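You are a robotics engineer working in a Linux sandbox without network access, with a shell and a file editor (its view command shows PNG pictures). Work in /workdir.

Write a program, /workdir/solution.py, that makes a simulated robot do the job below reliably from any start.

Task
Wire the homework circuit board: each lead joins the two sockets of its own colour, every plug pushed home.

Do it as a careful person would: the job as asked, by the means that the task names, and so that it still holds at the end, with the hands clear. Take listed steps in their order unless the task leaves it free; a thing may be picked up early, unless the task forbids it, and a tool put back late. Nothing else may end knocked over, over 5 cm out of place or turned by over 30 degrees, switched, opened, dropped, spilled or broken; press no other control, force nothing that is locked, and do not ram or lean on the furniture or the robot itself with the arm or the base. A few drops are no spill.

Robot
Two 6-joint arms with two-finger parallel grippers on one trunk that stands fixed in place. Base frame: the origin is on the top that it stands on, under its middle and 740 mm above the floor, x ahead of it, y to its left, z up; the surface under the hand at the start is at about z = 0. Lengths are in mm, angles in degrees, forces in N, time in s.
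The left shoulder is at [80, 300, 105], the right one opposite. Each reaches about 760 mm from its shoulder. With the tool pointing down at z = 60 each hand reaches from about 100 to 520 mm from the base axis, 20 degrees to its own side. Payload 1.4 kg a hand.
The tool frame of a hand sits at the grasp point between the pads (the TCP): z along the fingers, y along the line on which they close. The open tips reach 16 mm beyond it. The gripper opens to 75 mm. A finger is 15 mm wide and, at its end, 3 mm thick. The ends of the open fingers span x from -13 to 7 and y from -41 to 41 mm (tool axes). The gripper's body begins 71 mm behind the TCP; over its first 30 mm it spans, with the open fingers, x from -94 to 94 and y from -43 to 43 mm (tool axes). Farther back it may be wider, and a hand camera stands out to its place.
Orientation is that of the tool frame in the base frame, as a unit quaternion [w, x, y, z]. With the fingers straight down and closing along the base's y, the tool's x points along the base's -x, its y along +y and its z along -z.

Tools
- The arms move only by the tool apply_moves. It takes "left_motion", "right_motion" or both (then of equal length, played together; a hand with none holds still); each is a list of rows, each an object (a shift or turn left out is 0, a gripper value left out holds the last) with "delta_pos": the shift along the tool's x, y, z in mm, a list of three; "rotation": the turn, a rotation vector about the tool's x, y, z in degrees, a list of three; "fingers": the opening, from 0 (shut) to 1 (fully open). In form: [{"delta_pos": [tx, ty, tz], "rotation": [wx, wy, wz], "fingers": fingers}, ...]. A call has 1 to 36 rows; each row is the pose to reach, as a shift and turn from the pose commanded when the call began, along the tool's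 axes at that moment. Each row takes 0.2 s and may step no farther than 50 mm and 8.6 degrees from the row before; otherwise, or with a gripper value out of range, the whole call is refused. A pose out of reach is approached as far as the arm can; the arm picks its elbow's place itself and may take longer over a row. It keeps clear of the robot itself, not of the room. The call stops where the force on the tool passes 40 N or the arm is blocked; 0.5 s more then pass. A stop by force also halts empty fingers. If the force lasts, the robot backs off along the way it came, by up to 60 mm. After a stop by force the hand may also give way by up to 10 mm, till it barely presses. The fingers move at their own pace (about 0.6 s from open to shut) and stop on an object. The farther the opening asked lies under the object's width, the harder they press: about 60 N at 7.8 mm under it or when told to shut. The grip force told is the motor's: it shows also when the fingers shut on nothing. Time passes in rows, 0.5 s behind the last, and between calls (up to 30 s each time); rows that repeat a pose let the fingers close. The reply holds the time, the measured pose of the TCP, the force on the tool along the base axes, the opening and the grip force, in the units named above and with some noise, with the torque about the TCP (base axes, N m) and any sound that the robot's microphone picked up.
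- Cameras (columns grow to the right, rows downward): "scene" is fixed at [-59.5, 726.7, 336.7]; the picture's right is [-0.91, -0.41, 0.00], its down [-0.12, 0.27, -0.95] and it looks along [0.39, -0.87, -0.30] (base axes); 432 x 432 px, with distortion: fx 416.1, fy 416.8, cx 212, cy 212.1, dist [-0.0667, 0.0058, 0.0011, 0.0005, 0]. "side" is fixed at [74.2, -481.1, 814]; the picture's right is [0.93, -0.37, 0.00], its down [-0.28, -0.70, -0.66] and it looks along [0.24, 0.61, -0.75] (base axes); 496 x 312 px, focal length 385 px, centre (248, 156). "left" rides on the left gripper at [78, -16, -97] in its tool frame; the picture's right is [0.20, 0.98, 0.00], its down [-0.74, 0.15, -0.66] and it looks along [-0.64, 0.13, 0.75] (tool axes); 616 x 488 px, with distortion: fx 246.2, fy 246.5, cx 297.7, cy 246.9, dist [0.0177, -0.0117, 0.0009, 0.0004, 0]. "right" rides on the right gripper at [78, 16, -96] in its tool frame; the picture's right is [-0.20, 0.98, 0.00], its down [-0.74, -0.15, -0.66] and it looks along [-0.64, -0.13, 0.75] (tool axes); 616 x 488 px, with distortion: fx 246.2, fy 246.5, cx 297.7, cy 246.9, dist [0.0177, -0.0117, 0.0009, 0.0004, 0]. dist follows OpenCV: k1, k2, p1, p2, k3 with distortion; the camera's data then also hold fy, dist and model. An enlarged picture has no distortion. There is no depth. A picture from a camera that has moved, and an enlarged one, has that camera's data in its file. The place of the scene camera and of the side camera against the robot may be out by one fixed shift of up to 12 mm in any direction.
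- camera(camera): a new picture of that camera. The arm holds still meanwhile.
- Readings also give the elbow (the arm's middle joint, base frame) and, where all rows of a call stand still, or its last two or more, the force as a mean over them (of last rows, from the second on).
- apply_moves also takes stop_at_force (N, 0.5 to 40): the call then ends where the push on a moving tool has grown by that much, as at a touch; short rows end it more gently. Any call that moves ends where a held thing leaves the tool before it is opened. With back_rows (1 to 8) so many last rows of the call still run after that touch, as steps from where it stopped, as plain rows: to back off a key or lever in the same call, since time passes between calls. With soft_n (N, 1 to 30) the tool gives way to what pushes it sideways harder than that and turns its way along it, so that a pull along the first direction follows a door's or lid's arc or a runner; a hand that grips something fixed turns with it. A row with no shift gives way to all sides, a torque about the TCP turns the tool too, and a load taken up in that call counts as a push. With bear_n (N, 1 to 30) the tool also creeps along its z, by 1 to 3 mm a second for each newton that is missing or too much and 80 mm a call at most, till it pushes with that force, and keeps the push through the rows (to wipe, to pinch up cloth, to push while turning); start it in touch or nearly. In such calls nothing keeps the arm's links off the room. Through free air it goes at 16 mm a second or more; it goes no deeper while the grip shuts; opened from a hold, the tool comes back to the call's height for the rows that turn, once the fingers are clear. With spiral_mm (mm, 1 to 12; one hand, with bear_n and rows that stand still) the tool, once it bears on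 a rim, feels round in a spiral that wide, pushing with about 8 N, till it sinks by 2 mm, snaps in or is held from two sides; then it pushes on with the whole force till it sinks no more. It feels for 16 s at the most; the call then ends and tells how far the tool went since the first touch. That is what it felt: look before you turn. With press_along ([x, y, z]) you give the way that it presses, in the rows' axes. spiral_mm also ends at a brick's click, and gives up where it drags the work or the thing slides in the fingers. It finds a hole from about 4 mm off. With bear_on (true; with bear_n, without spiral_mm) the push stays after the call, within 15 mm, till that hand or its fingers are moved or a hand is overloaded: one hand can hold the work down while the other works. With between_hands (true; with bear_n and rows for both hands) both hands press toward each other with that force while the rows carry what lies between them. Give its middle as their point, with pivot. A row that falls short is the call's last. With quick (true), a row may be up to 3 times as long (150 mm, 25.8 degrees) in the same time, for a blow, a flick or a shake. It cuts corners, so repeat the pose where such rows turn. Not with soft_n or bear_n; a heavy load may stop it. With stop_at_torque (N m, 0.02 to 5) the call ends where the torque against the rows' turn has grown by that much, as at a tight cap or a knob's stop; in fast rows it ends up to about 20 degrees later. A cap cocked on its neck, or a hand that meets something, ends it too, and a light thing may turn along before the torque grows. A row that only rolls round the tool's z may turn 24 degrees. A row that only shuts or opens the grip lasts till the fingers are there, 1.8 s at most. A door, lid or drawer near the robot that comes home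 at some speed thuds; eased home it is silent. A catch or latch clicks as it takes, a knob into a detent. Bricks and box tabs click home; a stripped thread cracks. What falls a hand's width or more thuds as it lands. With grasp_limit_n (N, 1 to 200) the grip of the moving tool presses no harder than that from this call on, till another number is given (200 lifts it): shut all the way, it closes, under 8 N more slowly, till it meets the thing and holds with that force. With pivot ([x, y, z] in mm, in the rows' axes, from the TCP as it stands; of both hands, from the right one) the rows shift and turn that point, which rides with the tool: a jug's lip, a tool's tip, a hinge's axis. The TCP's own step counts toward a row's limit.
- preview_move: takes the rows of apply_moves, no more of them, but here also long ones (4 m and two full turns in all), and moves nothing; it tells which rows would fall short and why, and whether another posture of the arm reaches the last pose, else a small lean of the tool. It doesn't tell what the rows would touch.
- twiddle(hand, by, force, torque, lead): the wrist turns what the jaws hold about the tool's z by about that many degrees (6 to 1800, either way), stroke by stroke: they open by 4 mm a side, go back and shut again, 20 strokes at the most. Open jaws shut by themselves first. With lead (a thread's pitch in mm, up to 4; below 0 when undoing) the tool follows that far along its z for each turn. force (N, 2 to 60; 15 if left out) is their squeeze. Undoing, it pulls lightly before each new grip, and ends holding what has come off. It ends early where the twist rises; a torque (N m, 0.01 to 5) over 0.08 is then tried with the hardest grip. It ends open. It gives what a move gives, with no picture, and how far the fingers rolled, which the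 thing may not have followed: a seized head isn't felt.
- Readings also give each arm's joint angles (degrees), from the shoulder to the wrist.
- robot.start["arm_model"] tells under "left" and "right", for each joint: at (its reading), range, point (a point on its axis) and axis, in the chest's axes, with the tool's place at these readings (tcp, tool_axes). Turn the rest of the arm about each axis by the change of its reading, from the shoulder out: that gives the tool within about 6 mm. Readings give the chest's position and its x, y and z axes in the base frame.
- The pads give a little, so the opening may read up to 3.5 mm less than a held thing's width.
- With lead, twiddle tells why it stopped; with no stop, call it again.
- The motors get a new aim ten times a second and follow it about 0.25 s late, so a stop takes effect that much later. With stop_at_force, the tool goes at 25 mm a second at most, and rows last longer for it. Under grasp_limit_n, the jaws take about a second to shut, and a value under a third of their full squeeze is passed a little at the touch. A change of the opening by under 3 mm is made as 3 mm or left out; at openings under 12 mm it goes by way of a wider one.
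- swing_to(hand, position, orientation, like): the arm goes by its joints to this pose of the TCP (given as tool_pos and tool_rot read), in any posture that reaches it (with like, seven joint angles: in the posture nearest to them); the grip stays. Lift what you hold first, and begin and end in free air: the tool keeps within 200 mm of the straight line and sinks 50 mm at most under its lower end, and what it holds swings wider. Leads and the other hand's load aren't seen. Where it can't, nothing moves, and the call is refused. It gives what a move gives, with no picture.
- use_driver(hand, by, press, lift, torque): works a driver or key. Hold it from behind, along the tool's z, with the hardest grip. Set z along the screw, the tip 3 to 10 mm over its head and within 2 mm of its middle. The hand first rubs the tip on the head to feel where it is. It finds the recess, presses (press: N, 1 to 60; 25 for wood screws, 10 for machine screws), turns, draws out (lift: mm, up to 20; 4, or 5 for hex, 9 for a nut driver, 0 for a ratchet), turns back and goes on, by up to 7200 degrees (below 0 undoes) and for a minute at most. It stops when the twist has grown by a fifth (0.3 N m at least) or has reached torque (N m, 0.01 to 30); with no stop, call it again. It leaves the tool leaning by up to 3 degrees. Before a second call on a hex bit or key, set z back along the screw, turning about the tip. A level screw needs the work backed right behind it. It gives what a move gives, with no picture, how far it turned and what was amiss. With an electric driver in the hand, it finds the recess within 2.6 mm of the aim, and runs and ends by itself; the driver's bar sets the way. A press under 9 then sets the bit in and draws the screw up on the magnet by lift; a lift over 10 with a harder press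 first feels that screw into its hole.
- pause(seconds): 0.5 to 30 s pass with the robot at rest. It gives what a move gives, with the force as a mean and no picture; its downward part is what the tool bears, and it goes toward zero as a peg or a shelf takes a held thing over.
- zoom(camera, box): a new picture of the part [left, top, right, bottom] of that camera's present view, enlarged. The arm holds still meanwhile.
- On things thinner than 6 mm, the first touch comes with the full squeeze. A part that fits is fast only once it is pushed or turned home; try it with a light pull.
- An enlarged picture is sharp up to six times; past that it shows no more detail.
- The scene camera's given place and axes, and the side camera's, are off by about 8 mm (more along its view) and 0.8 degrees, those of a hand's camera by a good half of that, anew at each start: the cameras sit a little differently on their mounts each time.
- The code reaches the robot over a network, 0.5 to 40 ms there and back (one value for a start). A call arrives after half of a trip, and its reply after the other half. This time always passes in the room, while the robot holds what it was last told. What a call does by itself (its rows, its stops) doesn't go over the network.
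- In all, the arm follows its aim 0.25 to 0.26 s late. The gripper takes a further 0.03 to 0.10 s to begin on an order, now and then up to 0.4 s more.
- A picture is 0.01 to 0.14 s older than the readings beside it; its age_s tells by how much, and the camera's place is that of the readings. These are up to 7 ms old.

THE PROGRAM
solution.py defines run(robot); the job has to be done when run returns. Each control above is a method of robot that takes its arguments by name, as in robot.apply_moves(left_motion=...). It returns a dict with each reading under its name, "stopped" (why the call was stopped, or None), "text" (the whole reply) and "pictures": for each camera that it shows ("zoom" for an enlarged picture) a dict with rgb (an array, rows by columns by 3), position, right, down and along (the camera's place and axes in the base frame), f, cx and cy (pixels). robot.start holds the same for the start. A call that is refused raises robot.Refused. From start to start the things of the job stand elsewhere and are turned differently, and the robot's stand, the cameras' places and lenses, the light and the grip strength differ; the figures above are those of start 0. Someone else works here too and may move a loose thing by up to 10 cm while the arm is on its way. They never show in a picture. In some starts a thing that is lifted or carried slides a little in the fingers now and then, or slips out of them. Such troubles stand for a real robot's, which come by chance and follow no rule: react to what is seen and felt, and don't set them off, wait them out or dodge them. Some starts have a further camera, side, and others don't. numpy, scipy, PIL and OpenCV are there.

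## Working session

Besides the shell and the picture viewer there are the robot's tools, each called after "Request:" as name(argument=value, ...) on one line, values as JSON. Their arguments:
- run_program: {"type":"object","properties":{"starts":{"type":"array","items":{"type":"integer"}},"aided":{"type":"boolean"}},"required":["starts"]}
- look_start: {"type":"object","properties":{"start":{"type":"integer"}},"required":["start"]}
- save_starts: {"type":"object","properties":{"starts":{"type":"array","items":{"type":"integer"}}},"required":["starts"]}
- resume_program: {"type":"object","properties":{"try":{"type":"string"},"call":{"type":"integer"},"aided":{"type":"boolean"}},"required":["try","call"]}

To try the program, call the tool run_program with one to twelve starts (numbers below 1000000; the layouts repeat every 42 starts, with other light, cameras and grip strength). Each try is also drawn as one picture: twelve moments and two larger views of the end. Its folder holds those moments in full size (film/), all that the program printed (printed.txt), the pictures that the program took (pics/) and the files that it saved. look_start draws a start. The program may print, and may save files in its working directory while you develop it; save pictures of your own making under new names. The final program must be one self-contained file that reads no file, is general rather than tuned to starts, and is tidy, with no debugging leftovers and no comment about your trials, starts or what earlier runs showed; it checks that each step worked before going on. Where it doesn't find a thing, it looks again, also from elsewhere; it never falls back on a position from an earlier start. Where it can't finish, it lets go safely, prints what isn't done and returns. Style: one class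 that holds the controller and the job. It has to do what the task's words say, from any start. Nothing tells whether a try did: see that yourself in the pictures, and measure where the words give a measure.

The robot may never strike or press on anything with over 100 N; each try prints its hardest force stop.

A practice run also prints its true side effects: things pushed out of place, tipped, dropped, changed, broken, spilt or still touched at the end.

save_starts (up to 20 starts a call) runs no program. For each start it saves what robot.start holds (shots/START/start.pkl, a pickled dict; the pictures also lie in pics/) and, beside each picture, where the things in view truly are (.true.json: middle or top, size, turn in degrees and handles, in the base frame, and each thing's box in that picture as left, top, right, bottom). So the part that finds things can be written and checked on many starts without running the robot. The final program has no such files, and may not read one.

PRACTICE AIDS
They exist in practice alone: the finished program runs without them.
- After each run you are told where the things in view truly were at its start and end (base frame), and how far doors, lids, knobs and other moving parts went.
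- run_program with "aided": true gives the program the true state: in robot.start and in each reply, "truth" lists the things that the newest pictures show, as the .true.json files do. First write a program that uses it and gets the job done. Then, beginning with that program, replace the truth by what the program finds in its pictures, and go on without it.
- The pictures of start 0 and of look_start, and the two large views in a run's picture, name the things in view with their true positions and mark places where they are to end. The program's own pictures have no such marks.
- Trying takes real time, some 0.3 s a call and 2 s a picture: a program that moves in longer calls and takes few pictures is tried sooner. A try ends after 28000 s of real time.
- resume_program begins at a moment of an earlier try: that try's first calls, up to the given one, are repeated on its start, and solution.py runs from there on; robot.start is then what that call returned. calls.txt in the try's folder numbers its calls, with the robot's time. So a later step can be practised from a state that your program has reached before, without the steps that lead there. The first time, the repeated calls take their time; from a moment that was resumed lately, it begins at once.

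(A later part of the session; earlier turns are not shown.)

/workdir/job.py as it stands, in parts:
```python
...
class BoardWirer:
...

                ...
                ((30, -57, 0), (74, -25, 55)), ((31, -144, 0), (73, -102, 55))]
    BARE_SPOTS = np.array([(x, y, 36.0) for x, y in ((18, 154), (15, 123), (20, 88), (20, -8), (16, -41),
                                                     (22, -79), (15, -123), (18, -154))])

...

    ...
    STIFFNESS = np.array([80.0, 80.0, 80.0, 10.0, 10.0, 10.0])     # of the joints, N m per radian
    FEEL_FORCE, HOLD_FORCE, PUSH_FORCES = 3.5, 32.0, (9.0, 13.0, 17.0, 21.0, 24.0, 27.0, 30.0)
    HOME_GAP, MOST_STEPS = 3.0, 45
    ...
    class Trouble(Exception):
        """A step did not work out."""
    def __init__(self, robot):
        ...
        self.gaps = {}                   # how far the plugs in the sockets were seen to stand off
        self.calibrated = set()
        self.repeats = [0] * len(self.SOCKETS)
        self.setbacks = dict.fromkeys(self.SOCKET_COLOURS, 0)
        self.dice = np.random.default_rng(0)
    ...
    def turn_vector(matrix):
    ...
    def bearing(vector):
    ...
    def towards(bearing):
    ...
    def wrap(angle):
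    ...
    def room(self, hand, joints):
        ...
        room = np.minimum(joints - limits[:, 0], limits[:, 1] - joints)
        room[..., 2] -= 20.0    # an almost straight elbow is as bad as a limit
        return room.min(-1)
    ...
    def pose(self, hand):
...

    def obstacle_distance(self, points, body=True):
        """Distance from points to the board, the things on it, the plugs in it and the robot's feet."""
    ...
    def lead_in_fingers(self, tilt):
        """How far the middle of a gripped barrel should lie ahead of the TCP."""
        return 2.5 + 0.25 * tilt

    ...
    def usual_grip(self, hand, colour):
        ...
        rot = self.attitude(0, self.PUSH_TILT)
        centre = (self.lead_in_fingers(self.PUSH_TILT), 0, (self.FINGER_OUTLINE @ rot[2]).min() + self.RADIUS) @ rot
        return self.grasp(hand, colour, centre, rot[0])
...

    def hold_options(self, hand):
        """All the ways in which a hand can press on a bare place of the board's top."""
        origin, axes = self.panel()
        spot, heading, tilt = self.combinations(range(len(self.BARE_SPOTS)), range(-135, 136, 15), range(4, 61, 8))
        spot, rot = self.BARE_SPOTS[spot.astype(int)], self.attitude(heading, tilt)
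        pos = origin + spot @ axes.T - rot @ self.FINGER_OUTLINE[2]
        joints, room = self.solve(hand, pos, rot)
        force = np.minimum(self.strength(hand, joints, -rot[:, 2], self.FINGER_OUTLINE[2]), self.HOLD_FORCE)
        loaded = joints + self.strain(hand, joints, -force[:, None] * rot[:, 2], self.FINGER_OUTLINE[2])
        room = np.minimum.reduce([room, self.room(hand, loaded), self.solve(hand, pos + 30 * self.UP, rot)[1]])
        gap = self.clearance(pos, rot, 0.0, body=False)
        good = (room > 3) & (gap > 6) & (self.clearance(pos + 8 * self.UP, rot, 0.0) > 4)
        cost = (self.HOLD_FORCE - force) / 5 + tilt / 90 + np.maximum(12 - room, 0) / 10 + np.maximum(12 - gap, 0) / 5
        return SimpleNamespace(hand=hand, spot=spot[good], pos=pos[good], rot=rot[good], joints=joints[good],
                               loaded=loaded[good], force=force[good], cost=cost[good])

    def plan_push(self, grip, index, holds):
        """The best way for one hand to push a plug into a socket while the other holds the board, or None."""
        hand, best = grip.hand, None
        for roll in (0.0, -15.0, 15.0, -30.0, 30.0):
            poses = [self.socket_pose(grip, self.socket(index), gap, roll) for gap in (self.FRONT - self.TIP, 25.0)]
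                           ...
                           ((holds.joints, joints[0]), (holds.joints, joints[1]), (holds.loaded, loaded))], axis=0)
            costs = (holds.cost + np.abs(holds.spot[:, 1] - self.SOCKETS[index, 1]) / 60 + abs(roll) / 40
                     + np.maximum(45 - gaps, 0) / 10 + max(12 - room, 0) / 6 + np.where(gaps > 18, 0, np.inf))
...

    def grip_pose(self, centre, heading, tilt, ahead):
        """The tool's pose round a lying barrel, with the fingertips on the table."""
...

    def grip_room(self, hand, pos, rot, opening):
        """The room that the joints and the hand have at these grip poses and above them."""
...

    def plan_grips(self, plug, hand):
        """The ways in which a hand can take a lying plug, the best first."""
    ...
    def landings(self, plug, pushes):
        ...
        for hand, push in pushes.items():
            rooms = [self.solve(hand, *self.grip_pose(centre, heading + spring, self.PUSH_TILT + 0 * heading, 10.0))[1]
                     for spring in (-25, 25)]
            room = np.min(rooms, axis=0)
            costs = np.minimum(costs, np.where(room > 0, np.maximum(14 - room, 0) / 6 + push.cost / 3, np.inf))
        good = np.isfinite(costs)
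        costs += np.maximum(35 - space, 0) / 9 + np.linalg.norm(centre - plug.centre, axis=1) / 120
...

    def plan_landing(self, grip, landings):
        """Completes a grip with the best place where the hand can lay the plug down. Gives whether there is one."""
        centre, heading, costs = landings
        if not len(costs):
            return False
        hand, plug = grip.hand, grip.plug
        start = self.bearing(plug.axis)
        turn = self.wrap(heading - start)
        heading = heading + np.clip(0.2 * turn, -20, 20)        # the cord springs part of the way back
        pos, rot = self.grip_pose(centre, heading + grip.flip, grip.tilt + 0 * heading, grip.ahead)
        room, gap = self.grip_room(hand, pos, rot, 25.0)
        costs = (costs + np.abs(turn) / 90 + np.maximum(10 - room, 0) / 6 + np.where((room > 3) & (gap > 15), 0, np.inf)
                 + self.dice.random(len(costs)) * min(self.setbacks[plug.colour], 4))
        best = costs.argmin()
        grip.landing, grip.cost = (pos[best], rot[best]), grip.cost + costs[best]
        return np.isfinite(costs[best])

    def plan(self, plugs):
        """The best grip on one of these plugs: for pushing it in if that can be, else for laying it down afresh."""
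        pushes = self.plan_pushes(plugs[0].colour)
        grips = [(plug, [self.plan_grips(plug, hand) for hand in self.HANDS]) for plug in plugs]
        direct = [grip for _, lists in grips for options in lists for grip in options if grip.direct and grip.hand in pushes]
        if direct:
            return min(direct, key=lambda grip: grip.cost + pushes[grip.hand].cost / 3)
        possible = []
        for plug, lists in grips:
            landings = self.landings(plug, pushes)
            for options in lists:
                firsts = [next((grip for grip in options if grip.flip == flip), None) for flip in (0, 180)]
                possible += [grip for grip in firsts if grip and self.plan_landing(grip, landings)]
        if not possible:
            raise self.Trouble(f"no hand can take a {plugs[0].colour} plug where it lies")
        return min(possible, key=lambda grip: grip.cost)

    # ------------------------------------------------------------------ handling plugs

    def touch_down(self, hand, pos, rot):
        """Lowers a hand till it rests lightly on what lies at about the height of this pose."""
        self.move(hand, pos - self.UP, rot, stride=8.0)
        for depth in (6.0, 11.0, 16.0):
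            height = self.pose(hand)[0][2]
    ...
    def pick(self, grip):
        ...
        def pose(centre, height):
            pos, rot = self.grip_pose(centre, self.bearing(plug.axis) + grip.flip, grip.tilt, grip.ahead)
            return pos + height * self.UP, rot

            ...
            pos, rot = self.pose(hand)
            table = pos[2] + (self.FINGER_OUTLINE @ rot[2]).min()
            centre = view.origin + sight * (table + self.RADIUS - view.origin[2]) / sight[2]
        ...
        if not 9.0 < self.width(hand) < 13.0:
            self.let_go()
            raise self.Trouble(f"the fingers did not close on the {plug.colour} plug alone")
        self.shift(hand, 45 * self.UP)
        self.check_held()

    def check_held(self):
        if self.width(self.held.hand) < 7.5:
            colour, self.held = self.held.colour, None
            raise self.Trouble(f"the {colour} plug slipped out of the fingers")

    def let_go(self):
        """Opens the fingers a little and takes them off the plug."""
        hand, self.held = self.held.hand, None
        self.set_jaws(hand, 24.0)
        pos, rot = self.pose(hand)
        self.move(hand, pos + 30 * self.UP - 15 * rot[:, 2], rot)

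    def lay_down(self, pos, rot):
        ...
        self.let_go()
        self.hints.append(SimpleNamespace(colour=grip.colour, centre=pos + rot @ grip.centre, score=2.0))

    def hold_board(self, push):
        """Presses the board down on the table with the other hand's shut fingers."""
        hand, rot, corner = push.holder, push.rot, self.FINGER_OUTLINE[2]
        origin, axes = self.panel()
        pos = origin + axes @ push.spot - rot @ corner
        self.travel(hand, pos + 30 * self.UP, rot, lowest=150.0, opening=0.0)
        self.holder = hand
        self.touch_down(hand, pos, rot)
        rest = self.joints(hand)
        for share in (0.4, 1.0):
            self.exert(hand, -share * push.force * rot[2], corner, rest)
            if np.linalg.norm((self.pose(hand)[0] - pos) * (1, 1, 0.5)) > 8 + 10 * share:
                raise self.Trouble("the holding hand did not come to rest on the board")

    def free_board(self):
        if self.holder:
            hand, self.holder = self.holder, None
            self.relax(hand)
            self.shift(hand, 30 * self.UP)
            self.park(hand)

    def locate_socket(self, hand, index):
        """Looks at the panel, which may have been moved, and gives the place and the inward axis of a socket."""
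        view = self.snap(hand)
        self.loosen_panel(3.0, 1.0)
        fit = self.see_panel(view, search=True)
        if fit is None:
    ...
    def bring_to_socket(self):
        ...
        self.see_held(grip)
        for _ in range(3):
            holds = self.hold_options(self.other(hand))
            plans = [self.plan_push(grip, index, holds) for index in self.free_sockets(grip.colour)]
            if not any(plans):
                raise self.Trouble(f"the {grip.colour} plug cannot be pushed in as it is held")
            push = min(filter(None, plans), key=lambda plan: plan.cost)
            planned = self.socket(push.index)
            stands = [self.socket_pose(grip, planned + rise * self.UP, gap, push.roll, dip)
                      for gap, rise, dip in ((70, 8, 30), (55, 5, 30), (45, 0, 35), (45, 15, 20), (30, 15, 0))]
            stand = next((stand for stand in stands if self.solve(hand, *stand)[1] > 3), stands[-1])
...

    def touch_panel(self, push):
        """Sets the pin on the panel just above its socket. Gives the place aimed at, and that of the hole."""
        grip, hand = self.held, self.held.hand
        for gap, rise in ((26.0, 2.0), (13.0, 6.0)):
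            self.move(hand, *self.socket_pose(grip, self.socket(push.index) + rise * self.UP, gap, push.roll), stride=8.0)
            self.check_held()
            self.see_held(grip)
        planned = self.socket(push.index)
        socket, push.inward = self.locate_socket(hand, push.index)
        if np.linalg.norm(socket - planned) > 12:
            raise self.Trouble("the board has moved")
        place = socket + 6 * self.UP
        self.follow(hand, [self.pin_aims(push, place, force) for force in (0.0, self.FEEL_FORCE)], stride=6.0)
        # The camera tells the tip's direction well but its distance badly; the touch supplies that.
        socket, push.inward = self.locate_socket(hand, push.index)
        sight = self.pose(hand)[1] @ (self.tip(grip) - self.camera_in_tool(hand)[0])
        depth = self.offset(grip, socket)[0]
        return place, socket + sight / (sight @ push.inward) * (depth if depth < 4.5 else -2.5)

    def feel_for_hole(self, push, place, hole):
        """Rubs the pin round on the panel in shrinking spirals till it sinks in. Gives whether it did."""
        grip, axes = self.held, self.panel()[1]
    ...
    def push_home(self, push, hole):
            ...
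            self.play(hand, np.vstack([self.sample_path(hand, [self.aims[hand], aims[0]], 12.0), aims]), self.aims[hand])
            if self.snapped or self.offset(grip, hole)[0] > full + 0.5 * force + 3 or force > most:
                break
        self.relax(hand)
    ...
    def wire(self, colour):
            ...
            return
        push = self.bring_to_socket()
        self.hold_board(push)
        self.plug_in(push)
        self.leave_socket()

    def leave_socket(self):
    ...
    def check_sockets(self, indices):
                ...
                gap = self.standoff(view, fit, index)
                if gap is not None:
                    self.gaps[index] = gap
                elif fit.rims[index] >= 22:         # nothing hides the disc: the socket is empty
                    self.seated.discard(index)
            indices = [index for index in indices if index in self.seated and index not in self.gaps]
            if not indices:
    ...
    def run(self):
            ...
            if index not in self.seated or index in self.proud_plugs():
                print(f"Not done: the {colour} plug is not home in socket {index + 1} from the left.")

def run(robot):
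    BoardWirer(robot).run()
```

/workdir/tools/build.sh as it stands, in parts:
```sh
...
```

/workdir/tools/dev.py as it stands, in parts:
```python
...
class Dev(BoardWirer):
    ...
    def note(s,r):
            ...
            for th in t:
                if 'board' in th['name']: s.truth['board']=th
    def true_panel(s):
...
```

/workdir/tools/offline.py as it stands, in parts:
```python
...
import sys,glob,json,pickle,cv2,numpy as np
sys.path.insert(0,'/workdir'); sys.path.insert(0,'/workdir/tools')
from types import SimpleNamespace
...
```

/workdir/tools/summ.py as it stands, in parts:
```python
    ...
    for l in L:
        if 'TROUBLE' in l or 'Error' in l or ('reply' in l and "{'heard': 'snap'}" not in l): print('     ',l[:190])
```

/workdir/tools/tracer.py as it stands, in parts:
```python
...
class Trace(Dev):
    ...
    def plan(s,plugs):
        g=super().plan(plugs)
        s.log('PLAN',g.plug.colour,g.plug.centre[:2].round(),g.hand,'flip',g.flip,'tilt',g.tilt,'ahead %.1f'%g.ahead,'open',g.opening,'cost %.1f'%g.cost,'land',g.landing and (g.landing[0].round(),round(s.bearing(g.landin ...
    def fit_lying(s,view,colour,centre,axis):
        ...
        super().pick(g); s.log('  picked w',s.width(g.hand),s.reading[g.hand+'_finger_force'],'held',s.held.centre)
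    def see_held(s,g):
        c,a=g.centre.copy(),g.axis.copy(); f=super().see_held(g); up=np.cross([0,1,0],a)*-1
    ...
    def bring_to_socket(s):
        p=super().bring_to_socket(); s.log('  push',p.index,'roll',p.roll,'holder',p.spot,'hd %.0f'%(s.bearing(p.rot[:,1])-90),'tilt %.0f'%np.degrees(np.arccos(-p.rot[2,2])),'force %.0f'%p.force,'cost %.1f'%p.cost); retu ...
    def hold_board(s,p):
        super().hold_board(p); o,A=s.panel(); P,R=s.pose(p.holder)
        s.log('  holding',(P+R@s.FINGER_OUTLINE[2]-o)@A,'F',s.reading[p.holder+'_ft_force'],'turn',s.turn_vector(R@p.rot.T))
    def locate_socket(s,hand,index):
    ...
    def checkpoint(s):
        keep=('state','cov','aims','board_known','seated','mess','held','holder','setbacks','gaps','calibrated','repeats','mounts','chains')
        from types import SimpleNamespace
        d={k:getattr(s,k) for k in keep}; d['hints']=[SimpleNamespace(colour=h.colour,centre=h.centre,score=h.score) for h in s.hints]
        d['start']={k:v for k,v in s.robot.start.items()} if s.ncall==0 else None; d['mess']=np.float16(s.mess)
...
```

```bash
cd /workdir && python - <<'EOF'
import sys; sys.path.insert(0,'tools')
from ed import *
sub('''    BARE_SPOTS = np.array([(x, y, 36.0) for x, y in ((18, 154), (15, 123), (20, 88), (20, -8), (16, -41),
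                                                     (22, -79), (15, -123), (18, -154))])''',
'''    BARE_SPOTS = np.array([(x, y, 36.0) for x, y in ((20, 154), (32, 156), (16, 123), (20, 88), (34, 86), (20, -8),
                                                     (34, -7), (22, -79), (36, -79), (16, -123), (20, -154),
                                                     (32, -156))])''')
sub("(9.0, 13.0, 17.0, 21.0, 24.0, 27.0, 30.0)","(9.0, 13.0, 17.0, 21.0, 24.0, 27.0, 29.0)")
sub('''        self.calibrated = set()
''','''        self.calibrated = set()
        self.failed_holds = {hand: np.zeros(len(self.BARE_SPOTS)) for hand in self.HANDS}
''')
sub('''        room[..., 2] -= 20.0    # an almost straight elbow is as bad as a limit''',
    '''        room[..., 2] = np.minimum(room[..., 2] - 20, (joints[..., 2] - 21) / 2.2)   # the elbow is best half bent''')
method('play','''
    def rows(self, hand, path, last):
        """Postures as rows of a move, counted from a posture that stands for the present aim."""
        origin, axes = self.forward(hand, last)
        pos, rot = self.forward(hand, path)
        return [{"delta_pos": shift.tolist(), "rotation": turn.tolist()}
                for shift, turn in zip((pos - origin) @ axes, self.turn_vector(axes.T @ rot))]

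    def play(self, hand, path, last, opening=None):
        for first in range(0, len(path), 22):
            chunk = path[first:first + 22]
            rows = self.rows(hand, chunk, last)
            if opening is not None:
                rows[0]["fingers"] = opening / self.FULL_OPENING
            reply = self.command("apply_moves", **{hand + "_motion": rows})
            if reply["stopped"]:
                raise self.Trouble(f"the {hand} hand was {reply['stopped']}")
            last = self.aims[hand] = chunk[-1]

    def permitted(self, hand, pos, rot):
        """Whether the robot, which keeps its arms off its own body, lets a hand come down to a pose."""
        if self.foot_gap(pos, rot) > 70:
            return True
        start, goal = self.joints(hand), self.solve(hand, pos - 4 * self.UP, rot)[0]
        path = np.vstack([np.linspace(start, self.raised(hand, goal, 150.0, 0.0), 6)[1:], goal])
        try:
            return "body" not in self.robot.preview_move(**{hand + "_motion": self.rows(hand, path, start)})["text"]
        except self.robot.Refused:
            return False
''')
sub('''    def obstacle_distance(self''','''    def foot_gap(self, pos, rot):
        return (self.foot_distance(self.hull_points(pos, rot, 25.0)) - self.hull[:, 3]).min(-1)

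    def obstacle_distance(self''')
sub("        return 2.5 + 0.25 * tilt","        return 2.5 + 0.25 * np.clip(tilt, -15.0, self.PUSH_TILT)")
method('hold_options','''
    def hold_options(self, hand):
        """All the ways in which a hand can press on a bare place of the board's top."""
        origin, axes = self.panel()
        spot, heading, tilt = self.combinations(range(len(self.BARE_SPOTS)), range(-120, 121, 15), range(4, 61, 8))
        spot, rot, corner = spot.astype(int), self.attitude(heading, tilt), self.FINGER_OUTLINE[2]
        pos = origin + self.BARE_SPOTS[spot] @ axes.T - rot @ corner
        gap = np.minimum(self.clearance(pos, rot, 0.0, body=False), self.clearance(pos + 8 * self.UP, rot, 0.0) + 99)
        good = (gap > 6) & (self.clearance(pos + 8 * self.UP, rot, 0.0) > 4)
        spot, tilt, pos, rot, gap = spot[good], tilt[good], pos[good], rot[good], gap[good]
        joints, room = self.solve(hand, pos, rot)
        force = np.minimum(self.strength(hand, joints, -rot[:, 2], corner), self.HOLD_FORCE)
        loaded = joints + self.strain(hand, joints, -force[:, None] * rot[:, 2], corner)
        room = np.minimum.reduce([room, self.room(hand, loaded), self.solve(hand, pos + 50 * self.UP, rot)[1] + 2])
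        cost = ((self.HOLD_FORCE - force) / 5 + tilt / 90 + np.maximum(12 - room, 0) / 10 + np.maximum(12 - gap, 0) / 5
                - self.BARE_SPOTS[spot, 0] / 30 + np.maximum(40 - joints[:, 4], 0) / 20 + 2 * self.failed_holds[hand][spot])
        good = room > 3
        return SimpleNamespace(hand=hand, spot=spot[good], rot=rot[good], joints=joints[good], loaded=loaded[good],
                               force=force[good], cost=cost[good])
''')
sub('''        gap = np.minimum(self.clearance(pos, rot, 0.0, body=False), self.clearance(pos + 8 * self.UP, rot, 0.0) + 99)
''','''        gap = self.clearance(pos, rot, 0.0, body=False)
''')
sub("np.abs(holds.spot[:, 1] - self.SOCKETS[index, 1]) / 60","np.abs(self.BARE_SPOTS[holds.spot, 1] - self.SOCKETS[index, 1]) / 60")
method('grip_pose','''
    def fingertip_depth(self, rot, opening=0.0):
        """How far the lowest fingertip lies under the TCP."""
        return opening / 2 * np.abs(rot[..., 2, 1]) - (rot[..., 2, :] @ self.FINGER_OUTLINE[:3].T).min(-1)

    def grip_pose(self, centre, heading, tilt, ahead, roll=0.0, opening=0.0):
        """The tool's pose round a lying barrel, with a fingertip on the table."""
        rot = self.attitude(heading, tilt, roll)
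        height = self.fingertip_depth(rot, opening)
        aside = (self.RADIUS - height) * np.tan(np.radians(roll))
        pos = (centre - np.asarray(ahead)[..., None] * self.towards(heading)
               + aside[..., None] * self.towards(heading + 90))
        pos[..., 2] = height
        return pos, rot
''')
method('grip_room','''
    def grip_cost(self, hand, pos, rot, opening, least_gap):
        """How cramped the joints and the hand are at these grip poses and above them; infinite where too much so."""
        room = np.minimum(self.solve(hand, pos, rot)[1], self.solve(hand, pos + 45 * self.UP, rot)[1])
        gap = np.minimum(self.clearance(pos, rot, opening), self.clearance(pos + 45 * self.UP, rot, opening))
        costs = np.maximum(10 - room, 0) / 6 + np.maximum(10 - gap, 0) / 4 + np.maximum(45 - self.foot_gap(pos, rot), 0) / 20
        return np.where((room > 3) & (gap > least_gap), costs, np.inf)
''')
method('plan_grips','''
    def plan_grips(self, plug, hand, odd):
        """The ways in which a hand can take a lying plug, the best first. Odd ones are askew, or lean far."""
        if odd:
            choices = (-25, -12, 2, 12, 22, 35, 48, 60), 0, (19,), (-40, -20, 0, 20, 40), (-20, 0, 20)
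        else:
            choices = (2, 12, 22, 30, 35, 40), (-3, 0, 2), (19, 25), 0, 0
        flip, tilt, offset, width, skew, roll = self.combinations((0, 180), *choices)
        heading, ahead = self.bearing(plug.axis) + flip + skew, self.lead_in_fingers(tilt) + offset
        opening = width + 0.4 * np.abs(skew)
        pos, rot = self.grip_pose(plug.centre, heading, tilt, ahead, roll, opening)
        direct = (flip == 0) & (tilt >= 30) & (not odd)
        costs = (self.grip_cost(hand, pos, rot, opening, 2.0) + 8 * self.crowding(plug, pos, rot, opening)
                 + np.abs(offset) / 10 + (width < 25) * 0.3 + np.abs(skew) / 40 + np.abs(roll) / 20
                 + np.where(direct, np.abs(tilt - self.PUSH_TILT) / 15, np.abs(tilt) / 40)
                 + self.dice.random(len(tilt)) * min(self.setbacks[plug.colour], 4) / 2)
        return [SimpleNamespace(hand=hand, plug=plug, flip=flip[i], skew=skew[i], tilt=tilt[i], roll=roll[i],
                                ahead=ahead[i], opening=opening[i], pose=(pos[i], rot[i]), direct=direct[i],
                                cost=costs[i], landing=None) for i in np.argsort(costs) if np.isfinite(costs[i])]
''')
sub('''            rooms = [self.solve(hand, *self.grip_pose(centre, heading + spring, self.PUSH_TILT + 0 * heading, 10.0))[1]
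                     for spring in (-25, 25)]
            room = np.min(rooms, axis=0)
            costs = np.minimum(costs, np.where(room > 0, np.maximum(14 - room, 0) / 6 + push.cost / 3, np.inf))
''','''            poses = [self.grip_pose(centre, heading + spring, self.PUSH_TILT, 10.0) for spring in (-25, 25)]
            room = np.min([np.minimum(self.solve(hand, *pose)[1], self.foot_gap(*pose) / 3) for pose in poses], axis=0)
            costs = np.minimum(costs, np.where(room > 0, np.maximum(14 - room, 0) / 6 + push.cost / 3, np.inf))
''')
method('plan_landing','''
    def plan_landing(self, grip, landings):
        """Completes a grip with the best place where the hand can lay the plug down. Gives whether there is one."""
        centre, heading, costs = landings
        if not len(costs):
            return False
        turn = self.wrap(heading - self.bearing(grip.plug.axis))
        heading = heading + np.clip(0.2 * turn, -20, 20)        # the cord springs part of the way back
        pos, rot = self.grip_pose(centre, heading + grip.flip, grip.tilt, grip.ahead)
        costs = (costs + np.abs(turn) / 90 + self.grip_cost(grip.hand, pos, rot, 25.0, 15.0)
                 + self.dice.random(len(costs)) * min(self.setbacks[grip.plug.colour], 4) / 2)
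        for best in np.argsort(costs)[:8]:
            if np.isfinite(costs[best]) and self.permitted(grip.hand, pos[best], rot[best]):
                grip.landing, grip.cost = (pos[best], rot[best]), grip.cost + costs[best]
                return True
        return False

    def first_permitted(self, grips):
        """The first grip, of a few with different attitudes, that the robot lets its hand come down to."""
        tried = set()
        for grip in grips:
            attitude = grip.hand, id(grip.plug), grip.flip, grip.skew, grip.tilt, grip.roll
            if attitude not in tried and len(tried) < 12:
                tried.add(attitude)
                if self.permitted(grip.hand, *grip.pose):
                    return grip
        return None
''')
method('plan','''
    def plan(self, plugs):
        """The best grip on one of these plugs: for pushing it in if that can be, else for laying it down afresh."""
        colour = plugs[0].colour
        pushes, landings, possible = self.plan_pushes(colour), {}, []
        if not pushes:
            raise self.Trouble(f"no hand can reach a free {colour} socket")
        for odd in (False, True):
            lists = [self.plan_grips(plug, hand, odd) for plug in plugs for hand in self.HANDS]
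            direct = [grip for grips in lists for grip in grips if grip.direct and grip.hand in pushes]
            best = self.first_permitted(sorted(direct, key=lambda grip: grip.cost + pushes[grip.hand].cost / 3))
            if best:
                return best
            for grips, flip in ((grips, flip) for grips in lists for flip in (0, 180)):
                grip = self.first_permitted(grip for grip in grips if grip.flip == flip)
                if grip and id(grip.plug) not in landings:
                    landings[id(grip.plug)] = self.landings(grip.plug, pushes)
                if grip and self.plan_landing(grip, landings[id(grip.plug)]):
                    possible.append(grip)
            if possible and (odd or self.setbacks[colour] < 2):
                return min(possible, key=lambda grip: grip.cost)
        raise self.Trouble(f"no hand can take a {colour} plug where it lies")
''')
sub('''            pos, rot = self.grip_pose(centre, self.bearing(plug.axis) + grip.flip, grip.tilt, grip.ahead)
            return''','''            heading = self.bearing(plug.axis) + grip.flip + grip.skew
            pos, rot = self.grip_pose(centre, heading, grip.tilt, grip.ahead, grip.roll, grip.opening)
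            return''')
sub("            table = pos[2] + (self.FINGER_OUTLINE @ rot[2]).min()","            table = pos[2] - self.fingertip_depth(rot, grip.opening)")
sub("(self.lead_in_fingers(self.PUSH_TILT), 0, (self.FINGER_OUTLINE @ rot[2]).min() + self.RADIUS) @ rot","(self.lead_in_fingers(self.PUSH_TILT), 0, self.RADIUS - self.fingertip_depth(rot)) @ rot")
method('check_held','''
    def check_held(self):
        grip = self.held
        if self.width(grip.hand) < 7.5:
            self.held = None
            self.expect(grip.colour, self.pose(grip.hand)[0])
            raise self.Trouble(f"the {grip.colour} plug slipped out of the fingers")

    def expect(self, colour, point):
        """Notes that a plug should lie on the table under a point."""
        self.hints.append(SimpleNamespace(colour=colour, centre=np.r_[point[:2], self.RADIUS], score=2.0))
''')
sub('''        self.hints.append(SimpleNamespace(colour=grip.colour, centre=pos + rot @ grip.centre, score=2.0))
''','''        self.expect(grip.colour, pos + rot @ grip.centre)
''')
sub('''            self.let_go()
            raise self.Trouble(f"the fingers did not close''','''            self.let_go()
            self.expect(plug.colour, centre)
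            raise self.Trouble(f"the fingers did not close''')
method('hold_board','''
    def hold_board(self, push):
        """Presses the board down on the table with the other hand's shut fingers. Gives whether they rest on it."""
        hand, rot, corner, spot = push.holder, push.rot, self.FINGER_OUTLINE[2], self.BARE_SPOTS[push.spot]
        origin, axes = self.panel()
        planned = origin + axes @ spot - rot @ corner
        self.travel(hand, planned + 50 * self.UP, rot, lowest=150.0, opening=0.0)
        self.holder = hand
        self.locate_socket(push.hand, push.index)
        origin, axes = self.panel()
        pos = origin + axes @ spot - rot @ corner
        if np.linalg.norm(pos - planned) > 10:
            return False
        self.move(hand, pos + 22 * self.UP, rot)
        self.touch_down(hand, pos, rot)
        rest = self.joints(hand)
        for share in (0.4, 0.7, 1.0):
            self.exert(hand, -share * push.force * rot[2], corner, rest)
            now, rot_now = self.pose(hand)
            tip = (now + rot_now @ corner - origin) @ axes
            near = min(self.box_distance(tip * (1, 1, 0) + 45 * self.UP, *box) for box in self.FITTINGS)
            if not (tip[0] > 4 and abs(tip[1]) < 167 and abs(tip[2] - spot[2]) < 10 + 10 * share and near > 2):
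                self.failed_holds[hand][push.spot] += 1
                return False
        return True
''')
method('touch_panel','''
    def touch_panel(self, push):
        """Sets the pin on the panel just above its socket. Gives the place aimed at and that of the hole."""
        grip, hand = self.held, self.held.hand
        socket = self.socket(push.index)
        for gap, rise in ((26.0, 2.0), (13.0, 6.0)):
            self.move(hand, *self.socket_pose(grip, socket + rise * self.UP, gap, push.roll), stride=8.0)
            self.check_held()
            self.see_held(grip)
            planned = socket
            socket, push.inward = self.locate_socket(hand, push.index)
            if np.linalg.norm(socket - planned) > 20:
                raise self.Trouble("the board has moved")
        place = socket + 6 * self.UP
        self.follow(hand, [self.pin_aims(push, place, force) for force in (0.0, self.FEEL_FORCE)], stride=6.0)
        # The camera tells the tip's direction well but its distance badly; the touch supplies that.
        socket, push.inward = self.locate_socket(hand, push.index)
        sight = self.pose(hand)[1] @ (self.tip(grip) - self.camera_in_tool(hand)[0])
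        depth = self.offset(grip, socket)[0]
        return place, socket + sight / (sight @ push.inward) * (depth if depth < 4.5 else -2.5)
''')
sub('''            if self.snapped or self.offset(grip, hole)[0] > full + 0.5 * force + 3 or force > most:
                break''','''            gave_way = self.offset(grip, hole)[0] > full + 0.5 * force + 3
            if self.snapped or gave_way or force > most or np.linalg.norm(self.reading[hand + "_ft_force"]) > 30:
                break''')
sub('''        push = self.bring_to_socket()
        self.hold_board(push)
        self.plug_in(push)
        self.leave_socket()
''','''        for _ in range(3):
            push = self.bring_to_socket()
            if self.hold_board(push):
                self.plug_in(push)
                self.leave_socket()
                return
            self.free_board()
        raise self.Trouble("the board cannot be held")
''')
sub('''        self.hold_board(push)
        self.push_home(push, socket)
''','''        if self.hold_board(push):
            self.push_home(push, socket)
''')
sub('''                if gap is not None:
                    self.gaps[index] = gap
''','''                if gap is not None:
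                    self.gaps[index] = min(gap, self.gaps.get(index, gap))
''')
sub("if index in self.seated and index not in self.gaps]","if index in self.seated and self.gaps.get(index, 99) > self.HOME_GAP]")
sub('''                print(f"Not done: the {colour} plug is not home in socket {index + 1} from the left.")

''','''                print(f"Not done: the {colour} plug is not home in socket {index + 1} from the left.")


''')
s=open('tools/tracer.py').read()
s=s.replace("'flip',g.flip,","'flip',g.flip,'skew',g.skew,'roll',g.roll,")
s=s.replace("'holder',p.spot,","'holder',s.BARE_SPOTS[p.spot],")
s=s.replace('''        super().hold_board(p); o,A''','''        ok=super().hold_board(p); o,A''').replace("s.turn_vector(R@p.rot.T))","s.turn_vector(R@p.rot.T),'' if ok else 'FAILED HOLD'); return ok")
s=s.replace("'calibrated','repeats'","'calibrated','failed_holds','repeats'")
s=s.replace("    def see_held(s,g):","""    def set_jaws(s,hand,o):
        super().set_jaws(hand,o)
        if o==0: s.log('  shut',s.width(hand))
    def permitted(s,hand,pos,rot):
        n=s.ncall; ok=super().permitted(hand,pos,rot)
        if s.ncall>n: s.log('  preview',hand,pos.round(),'%.0f'%s.foot_gap(pos,rot),ok)
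        return ok
    def see_held(s,g):""")
s=s.replace("d={k:getattr(s,k) for k in keep};","import copy; d=copy.deepcopy({k:getattr(s,k) for k in keep});")
open('tools/tracer.py','w').write(s)
s=open('tools/dev.py').read().replace("if 'board' in th['name']","if 'circuit board' in th['name']"); open('tools/dev.py','w').write(s)
s=open('tools/summ.py').read().replace("if 'TROUBLE' in l","if 'TROUBLE' in l or 'FAILED' in l"); open('tools/summ.py','w').write(s)
EOF
tools/build.sh; cat > /tmp/c.py <<'EOF'
import sys,re,time; sys.path.insert(0,'/workdir/tools')
from offline import *
w,V=replay('019_start6'); rec,p=V[108]; v=restore(w,rec,p); w.paint(v,150.)
w.robot.Refused=KeyError; w.robot.preview_move=lambda **k:{'text':''}
pl=max(w.spot_plugs(v,['black']),key=lambda p:p.score); pl.view=v; print(pl.centre,(pl.centre-w.panel()[0])@w.panel()[1],w.bearing(pl.axis))
t=time.time(); g=w.plan([pl]); print(time.time()-t,{k:v for k,v in vars(g).items() if k not in('plug','pose')})
print((pl.centre-g.pose[0])@g.pose[1])
for roll in (-20,20):
    P,R=w.grip_pose(np.array([300,0,6.]),30.,12.,5.,roll,19.); print(P,(np.array([300,0,6.])-P)@R)
for c in ('red','black','yellow','blue'):
    w.seated=set(); t=time.time(); print(c,[(h,p.index,p.roll,w.BARE_SPOTS[p.spot],round(p.cost,1)) for h,p in w.plan_pushes(c).items()],time.time()-t)
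EOF
python /tmp/c.py
```

```text
[355.3 173.1   5.7] [-50.   49.5 -37.9] 57.31319851208571
2.052774667739868 {'hand': 'left', 'flip': np.float64(180.0), 'skew': np.float64(0.0), 'tilt': np.float64(2.0), 'roll': np.float64(20.0), 'ahead': np.float64(3.0), 'opening': np.float64(19.0), 'direct': np.False_, 'cost': np.float64(2.687884006885425), 'landing': (array([326.5, 222.6,  16.2]), array([[ 0.5,  0.9, -0. ],
       [ 0.9, -0.5, -0. ],
       [-0. ,  0. , -1. ]]))}
[-2.5 -0.1 13.6]
[293.3   1.6  19.1] [-2.  -0.  14.7]
[298.1  -6.6  19.1] [-2.   0.  14.7]
red [('left', 2, -15.0, array([ 36., -79.,  36.]), np.float64(1.9)), ('right', 4, 15.0, array([20., 88., 36.]), np.float64(2.6))] 1.6435866355895996
black [('left', 3, -30.0, array([ 36., -79.,  36.]), np.float64(1.7)), ('right', 7, 15.0, array([34., -7., 36.]), np.float64(2.5))] 1.9914052486419678
yellow [('left', 5, -15.0, array([  20., -154.,   36.]), np.float64(2.4)), ('right', 5, 0.0, array([20., 88., 36.]), np.float64(2.8))] 1.7224507331848145
blue [('left', 1, 0.0, array([ 36., -79.,  36.]), np.float64(2.2)), ('right', 6, 30.0, array([20., -8., 36.]), np.float64(2.8))] 1.724015235900879/workdir/job.py:1220: RuntimeWarning: overflow encountered in multiply
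  free = cv2.distanceTransform(1 - taken, cv2.DIST_L2, 5) * self.CELL
```

```bash
cd /workdir && ls && cat tools/build.sh && wc -l src/*.py && cat solution.py | head -30 && grep -n "distanceTransform" src/*.py
```

```text
__pycache__
job.py
pics
runs
shots
solution.py
src
start0
tools
viz
#!/bin/bash
cd /workdir; cat src/[0-9]*.py > job.py
   86 src/00_head.py
  180 src/10_geom.py
  209 src/20_motion.py
   88 src/30_camera.py
  217 src/40_panel.py
  159 src/50_plugs.py
  147 src/60_find.py
  199 src/70_plan.py
  233 src/80_handle.py
  165 src/90_job.py
 1683 total
import sys; sys.path.insert(0,'/workdir/tools')
from dev import *
def run(robot):
    s=Dev(robot); out=[]; rng=np.random.default_rng(1)
    for h in s.HANDS: s.leave_start(h)
    s.park('left')
    h='right'; s.travel(h,np.array([300,-150,190.]),s.attitude(0,10)); 
    n=6000; c=np.c_[rng.uniform(60,340,n),rng.uniform(-420,250,n),np.full(n,6.)]; hd=rng.uniform(-180,180,n); tl=rng.choice([2,12,22,35],n)
    pos,rot=s.grip_pose(c,hd,tl*1.,6.); room,gap=s.grip_room(h,pos,rot,25.)
    idx=np.flatnonzero((room>3)&(gap>-15)&(gap<50))[:700]; q0=s.joints(h); o,A=s.forward(h,q0)
    for i in idx:
        q1=s.solve(h,pos[i]+150*s.UP,rot[i]); q2=s.solve(h,pos[i],rot[i])[0]
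        mid=np.r_[q2[0],q0[1:5],q2[5]]
        path=np.vstack([np.linspace(q0,mid,4)[1:],np.linspace(mid,q2,5)[1:]]); P,R=s.forward(h,path)
        rows=[{'delta_pos':a.tolist(),'rotation':b.tolist()} for a,b in zip((P-o)@A,s.turn_vector(A.T@R))]
        try: t=s.robot.preview_move(right_motion=rows)['text']
        except robot.Refused as e: t='refused '+str(e)
        out.append((q2,gap[i],t))
    pickle.dump(out,open('prev.pkl','wb')); print(len(out))
src/50_plugs.py:128:            depth = cv2.distanceTransform(np.uint8(seen & (level > 0.4)), cv2.DIST_L2, 5) * self.CELL
src/70_plan.py:134:        free = cv2.distanceTransform(1 - taken, cv2.DIST_L2, 5) * self.CELL
```

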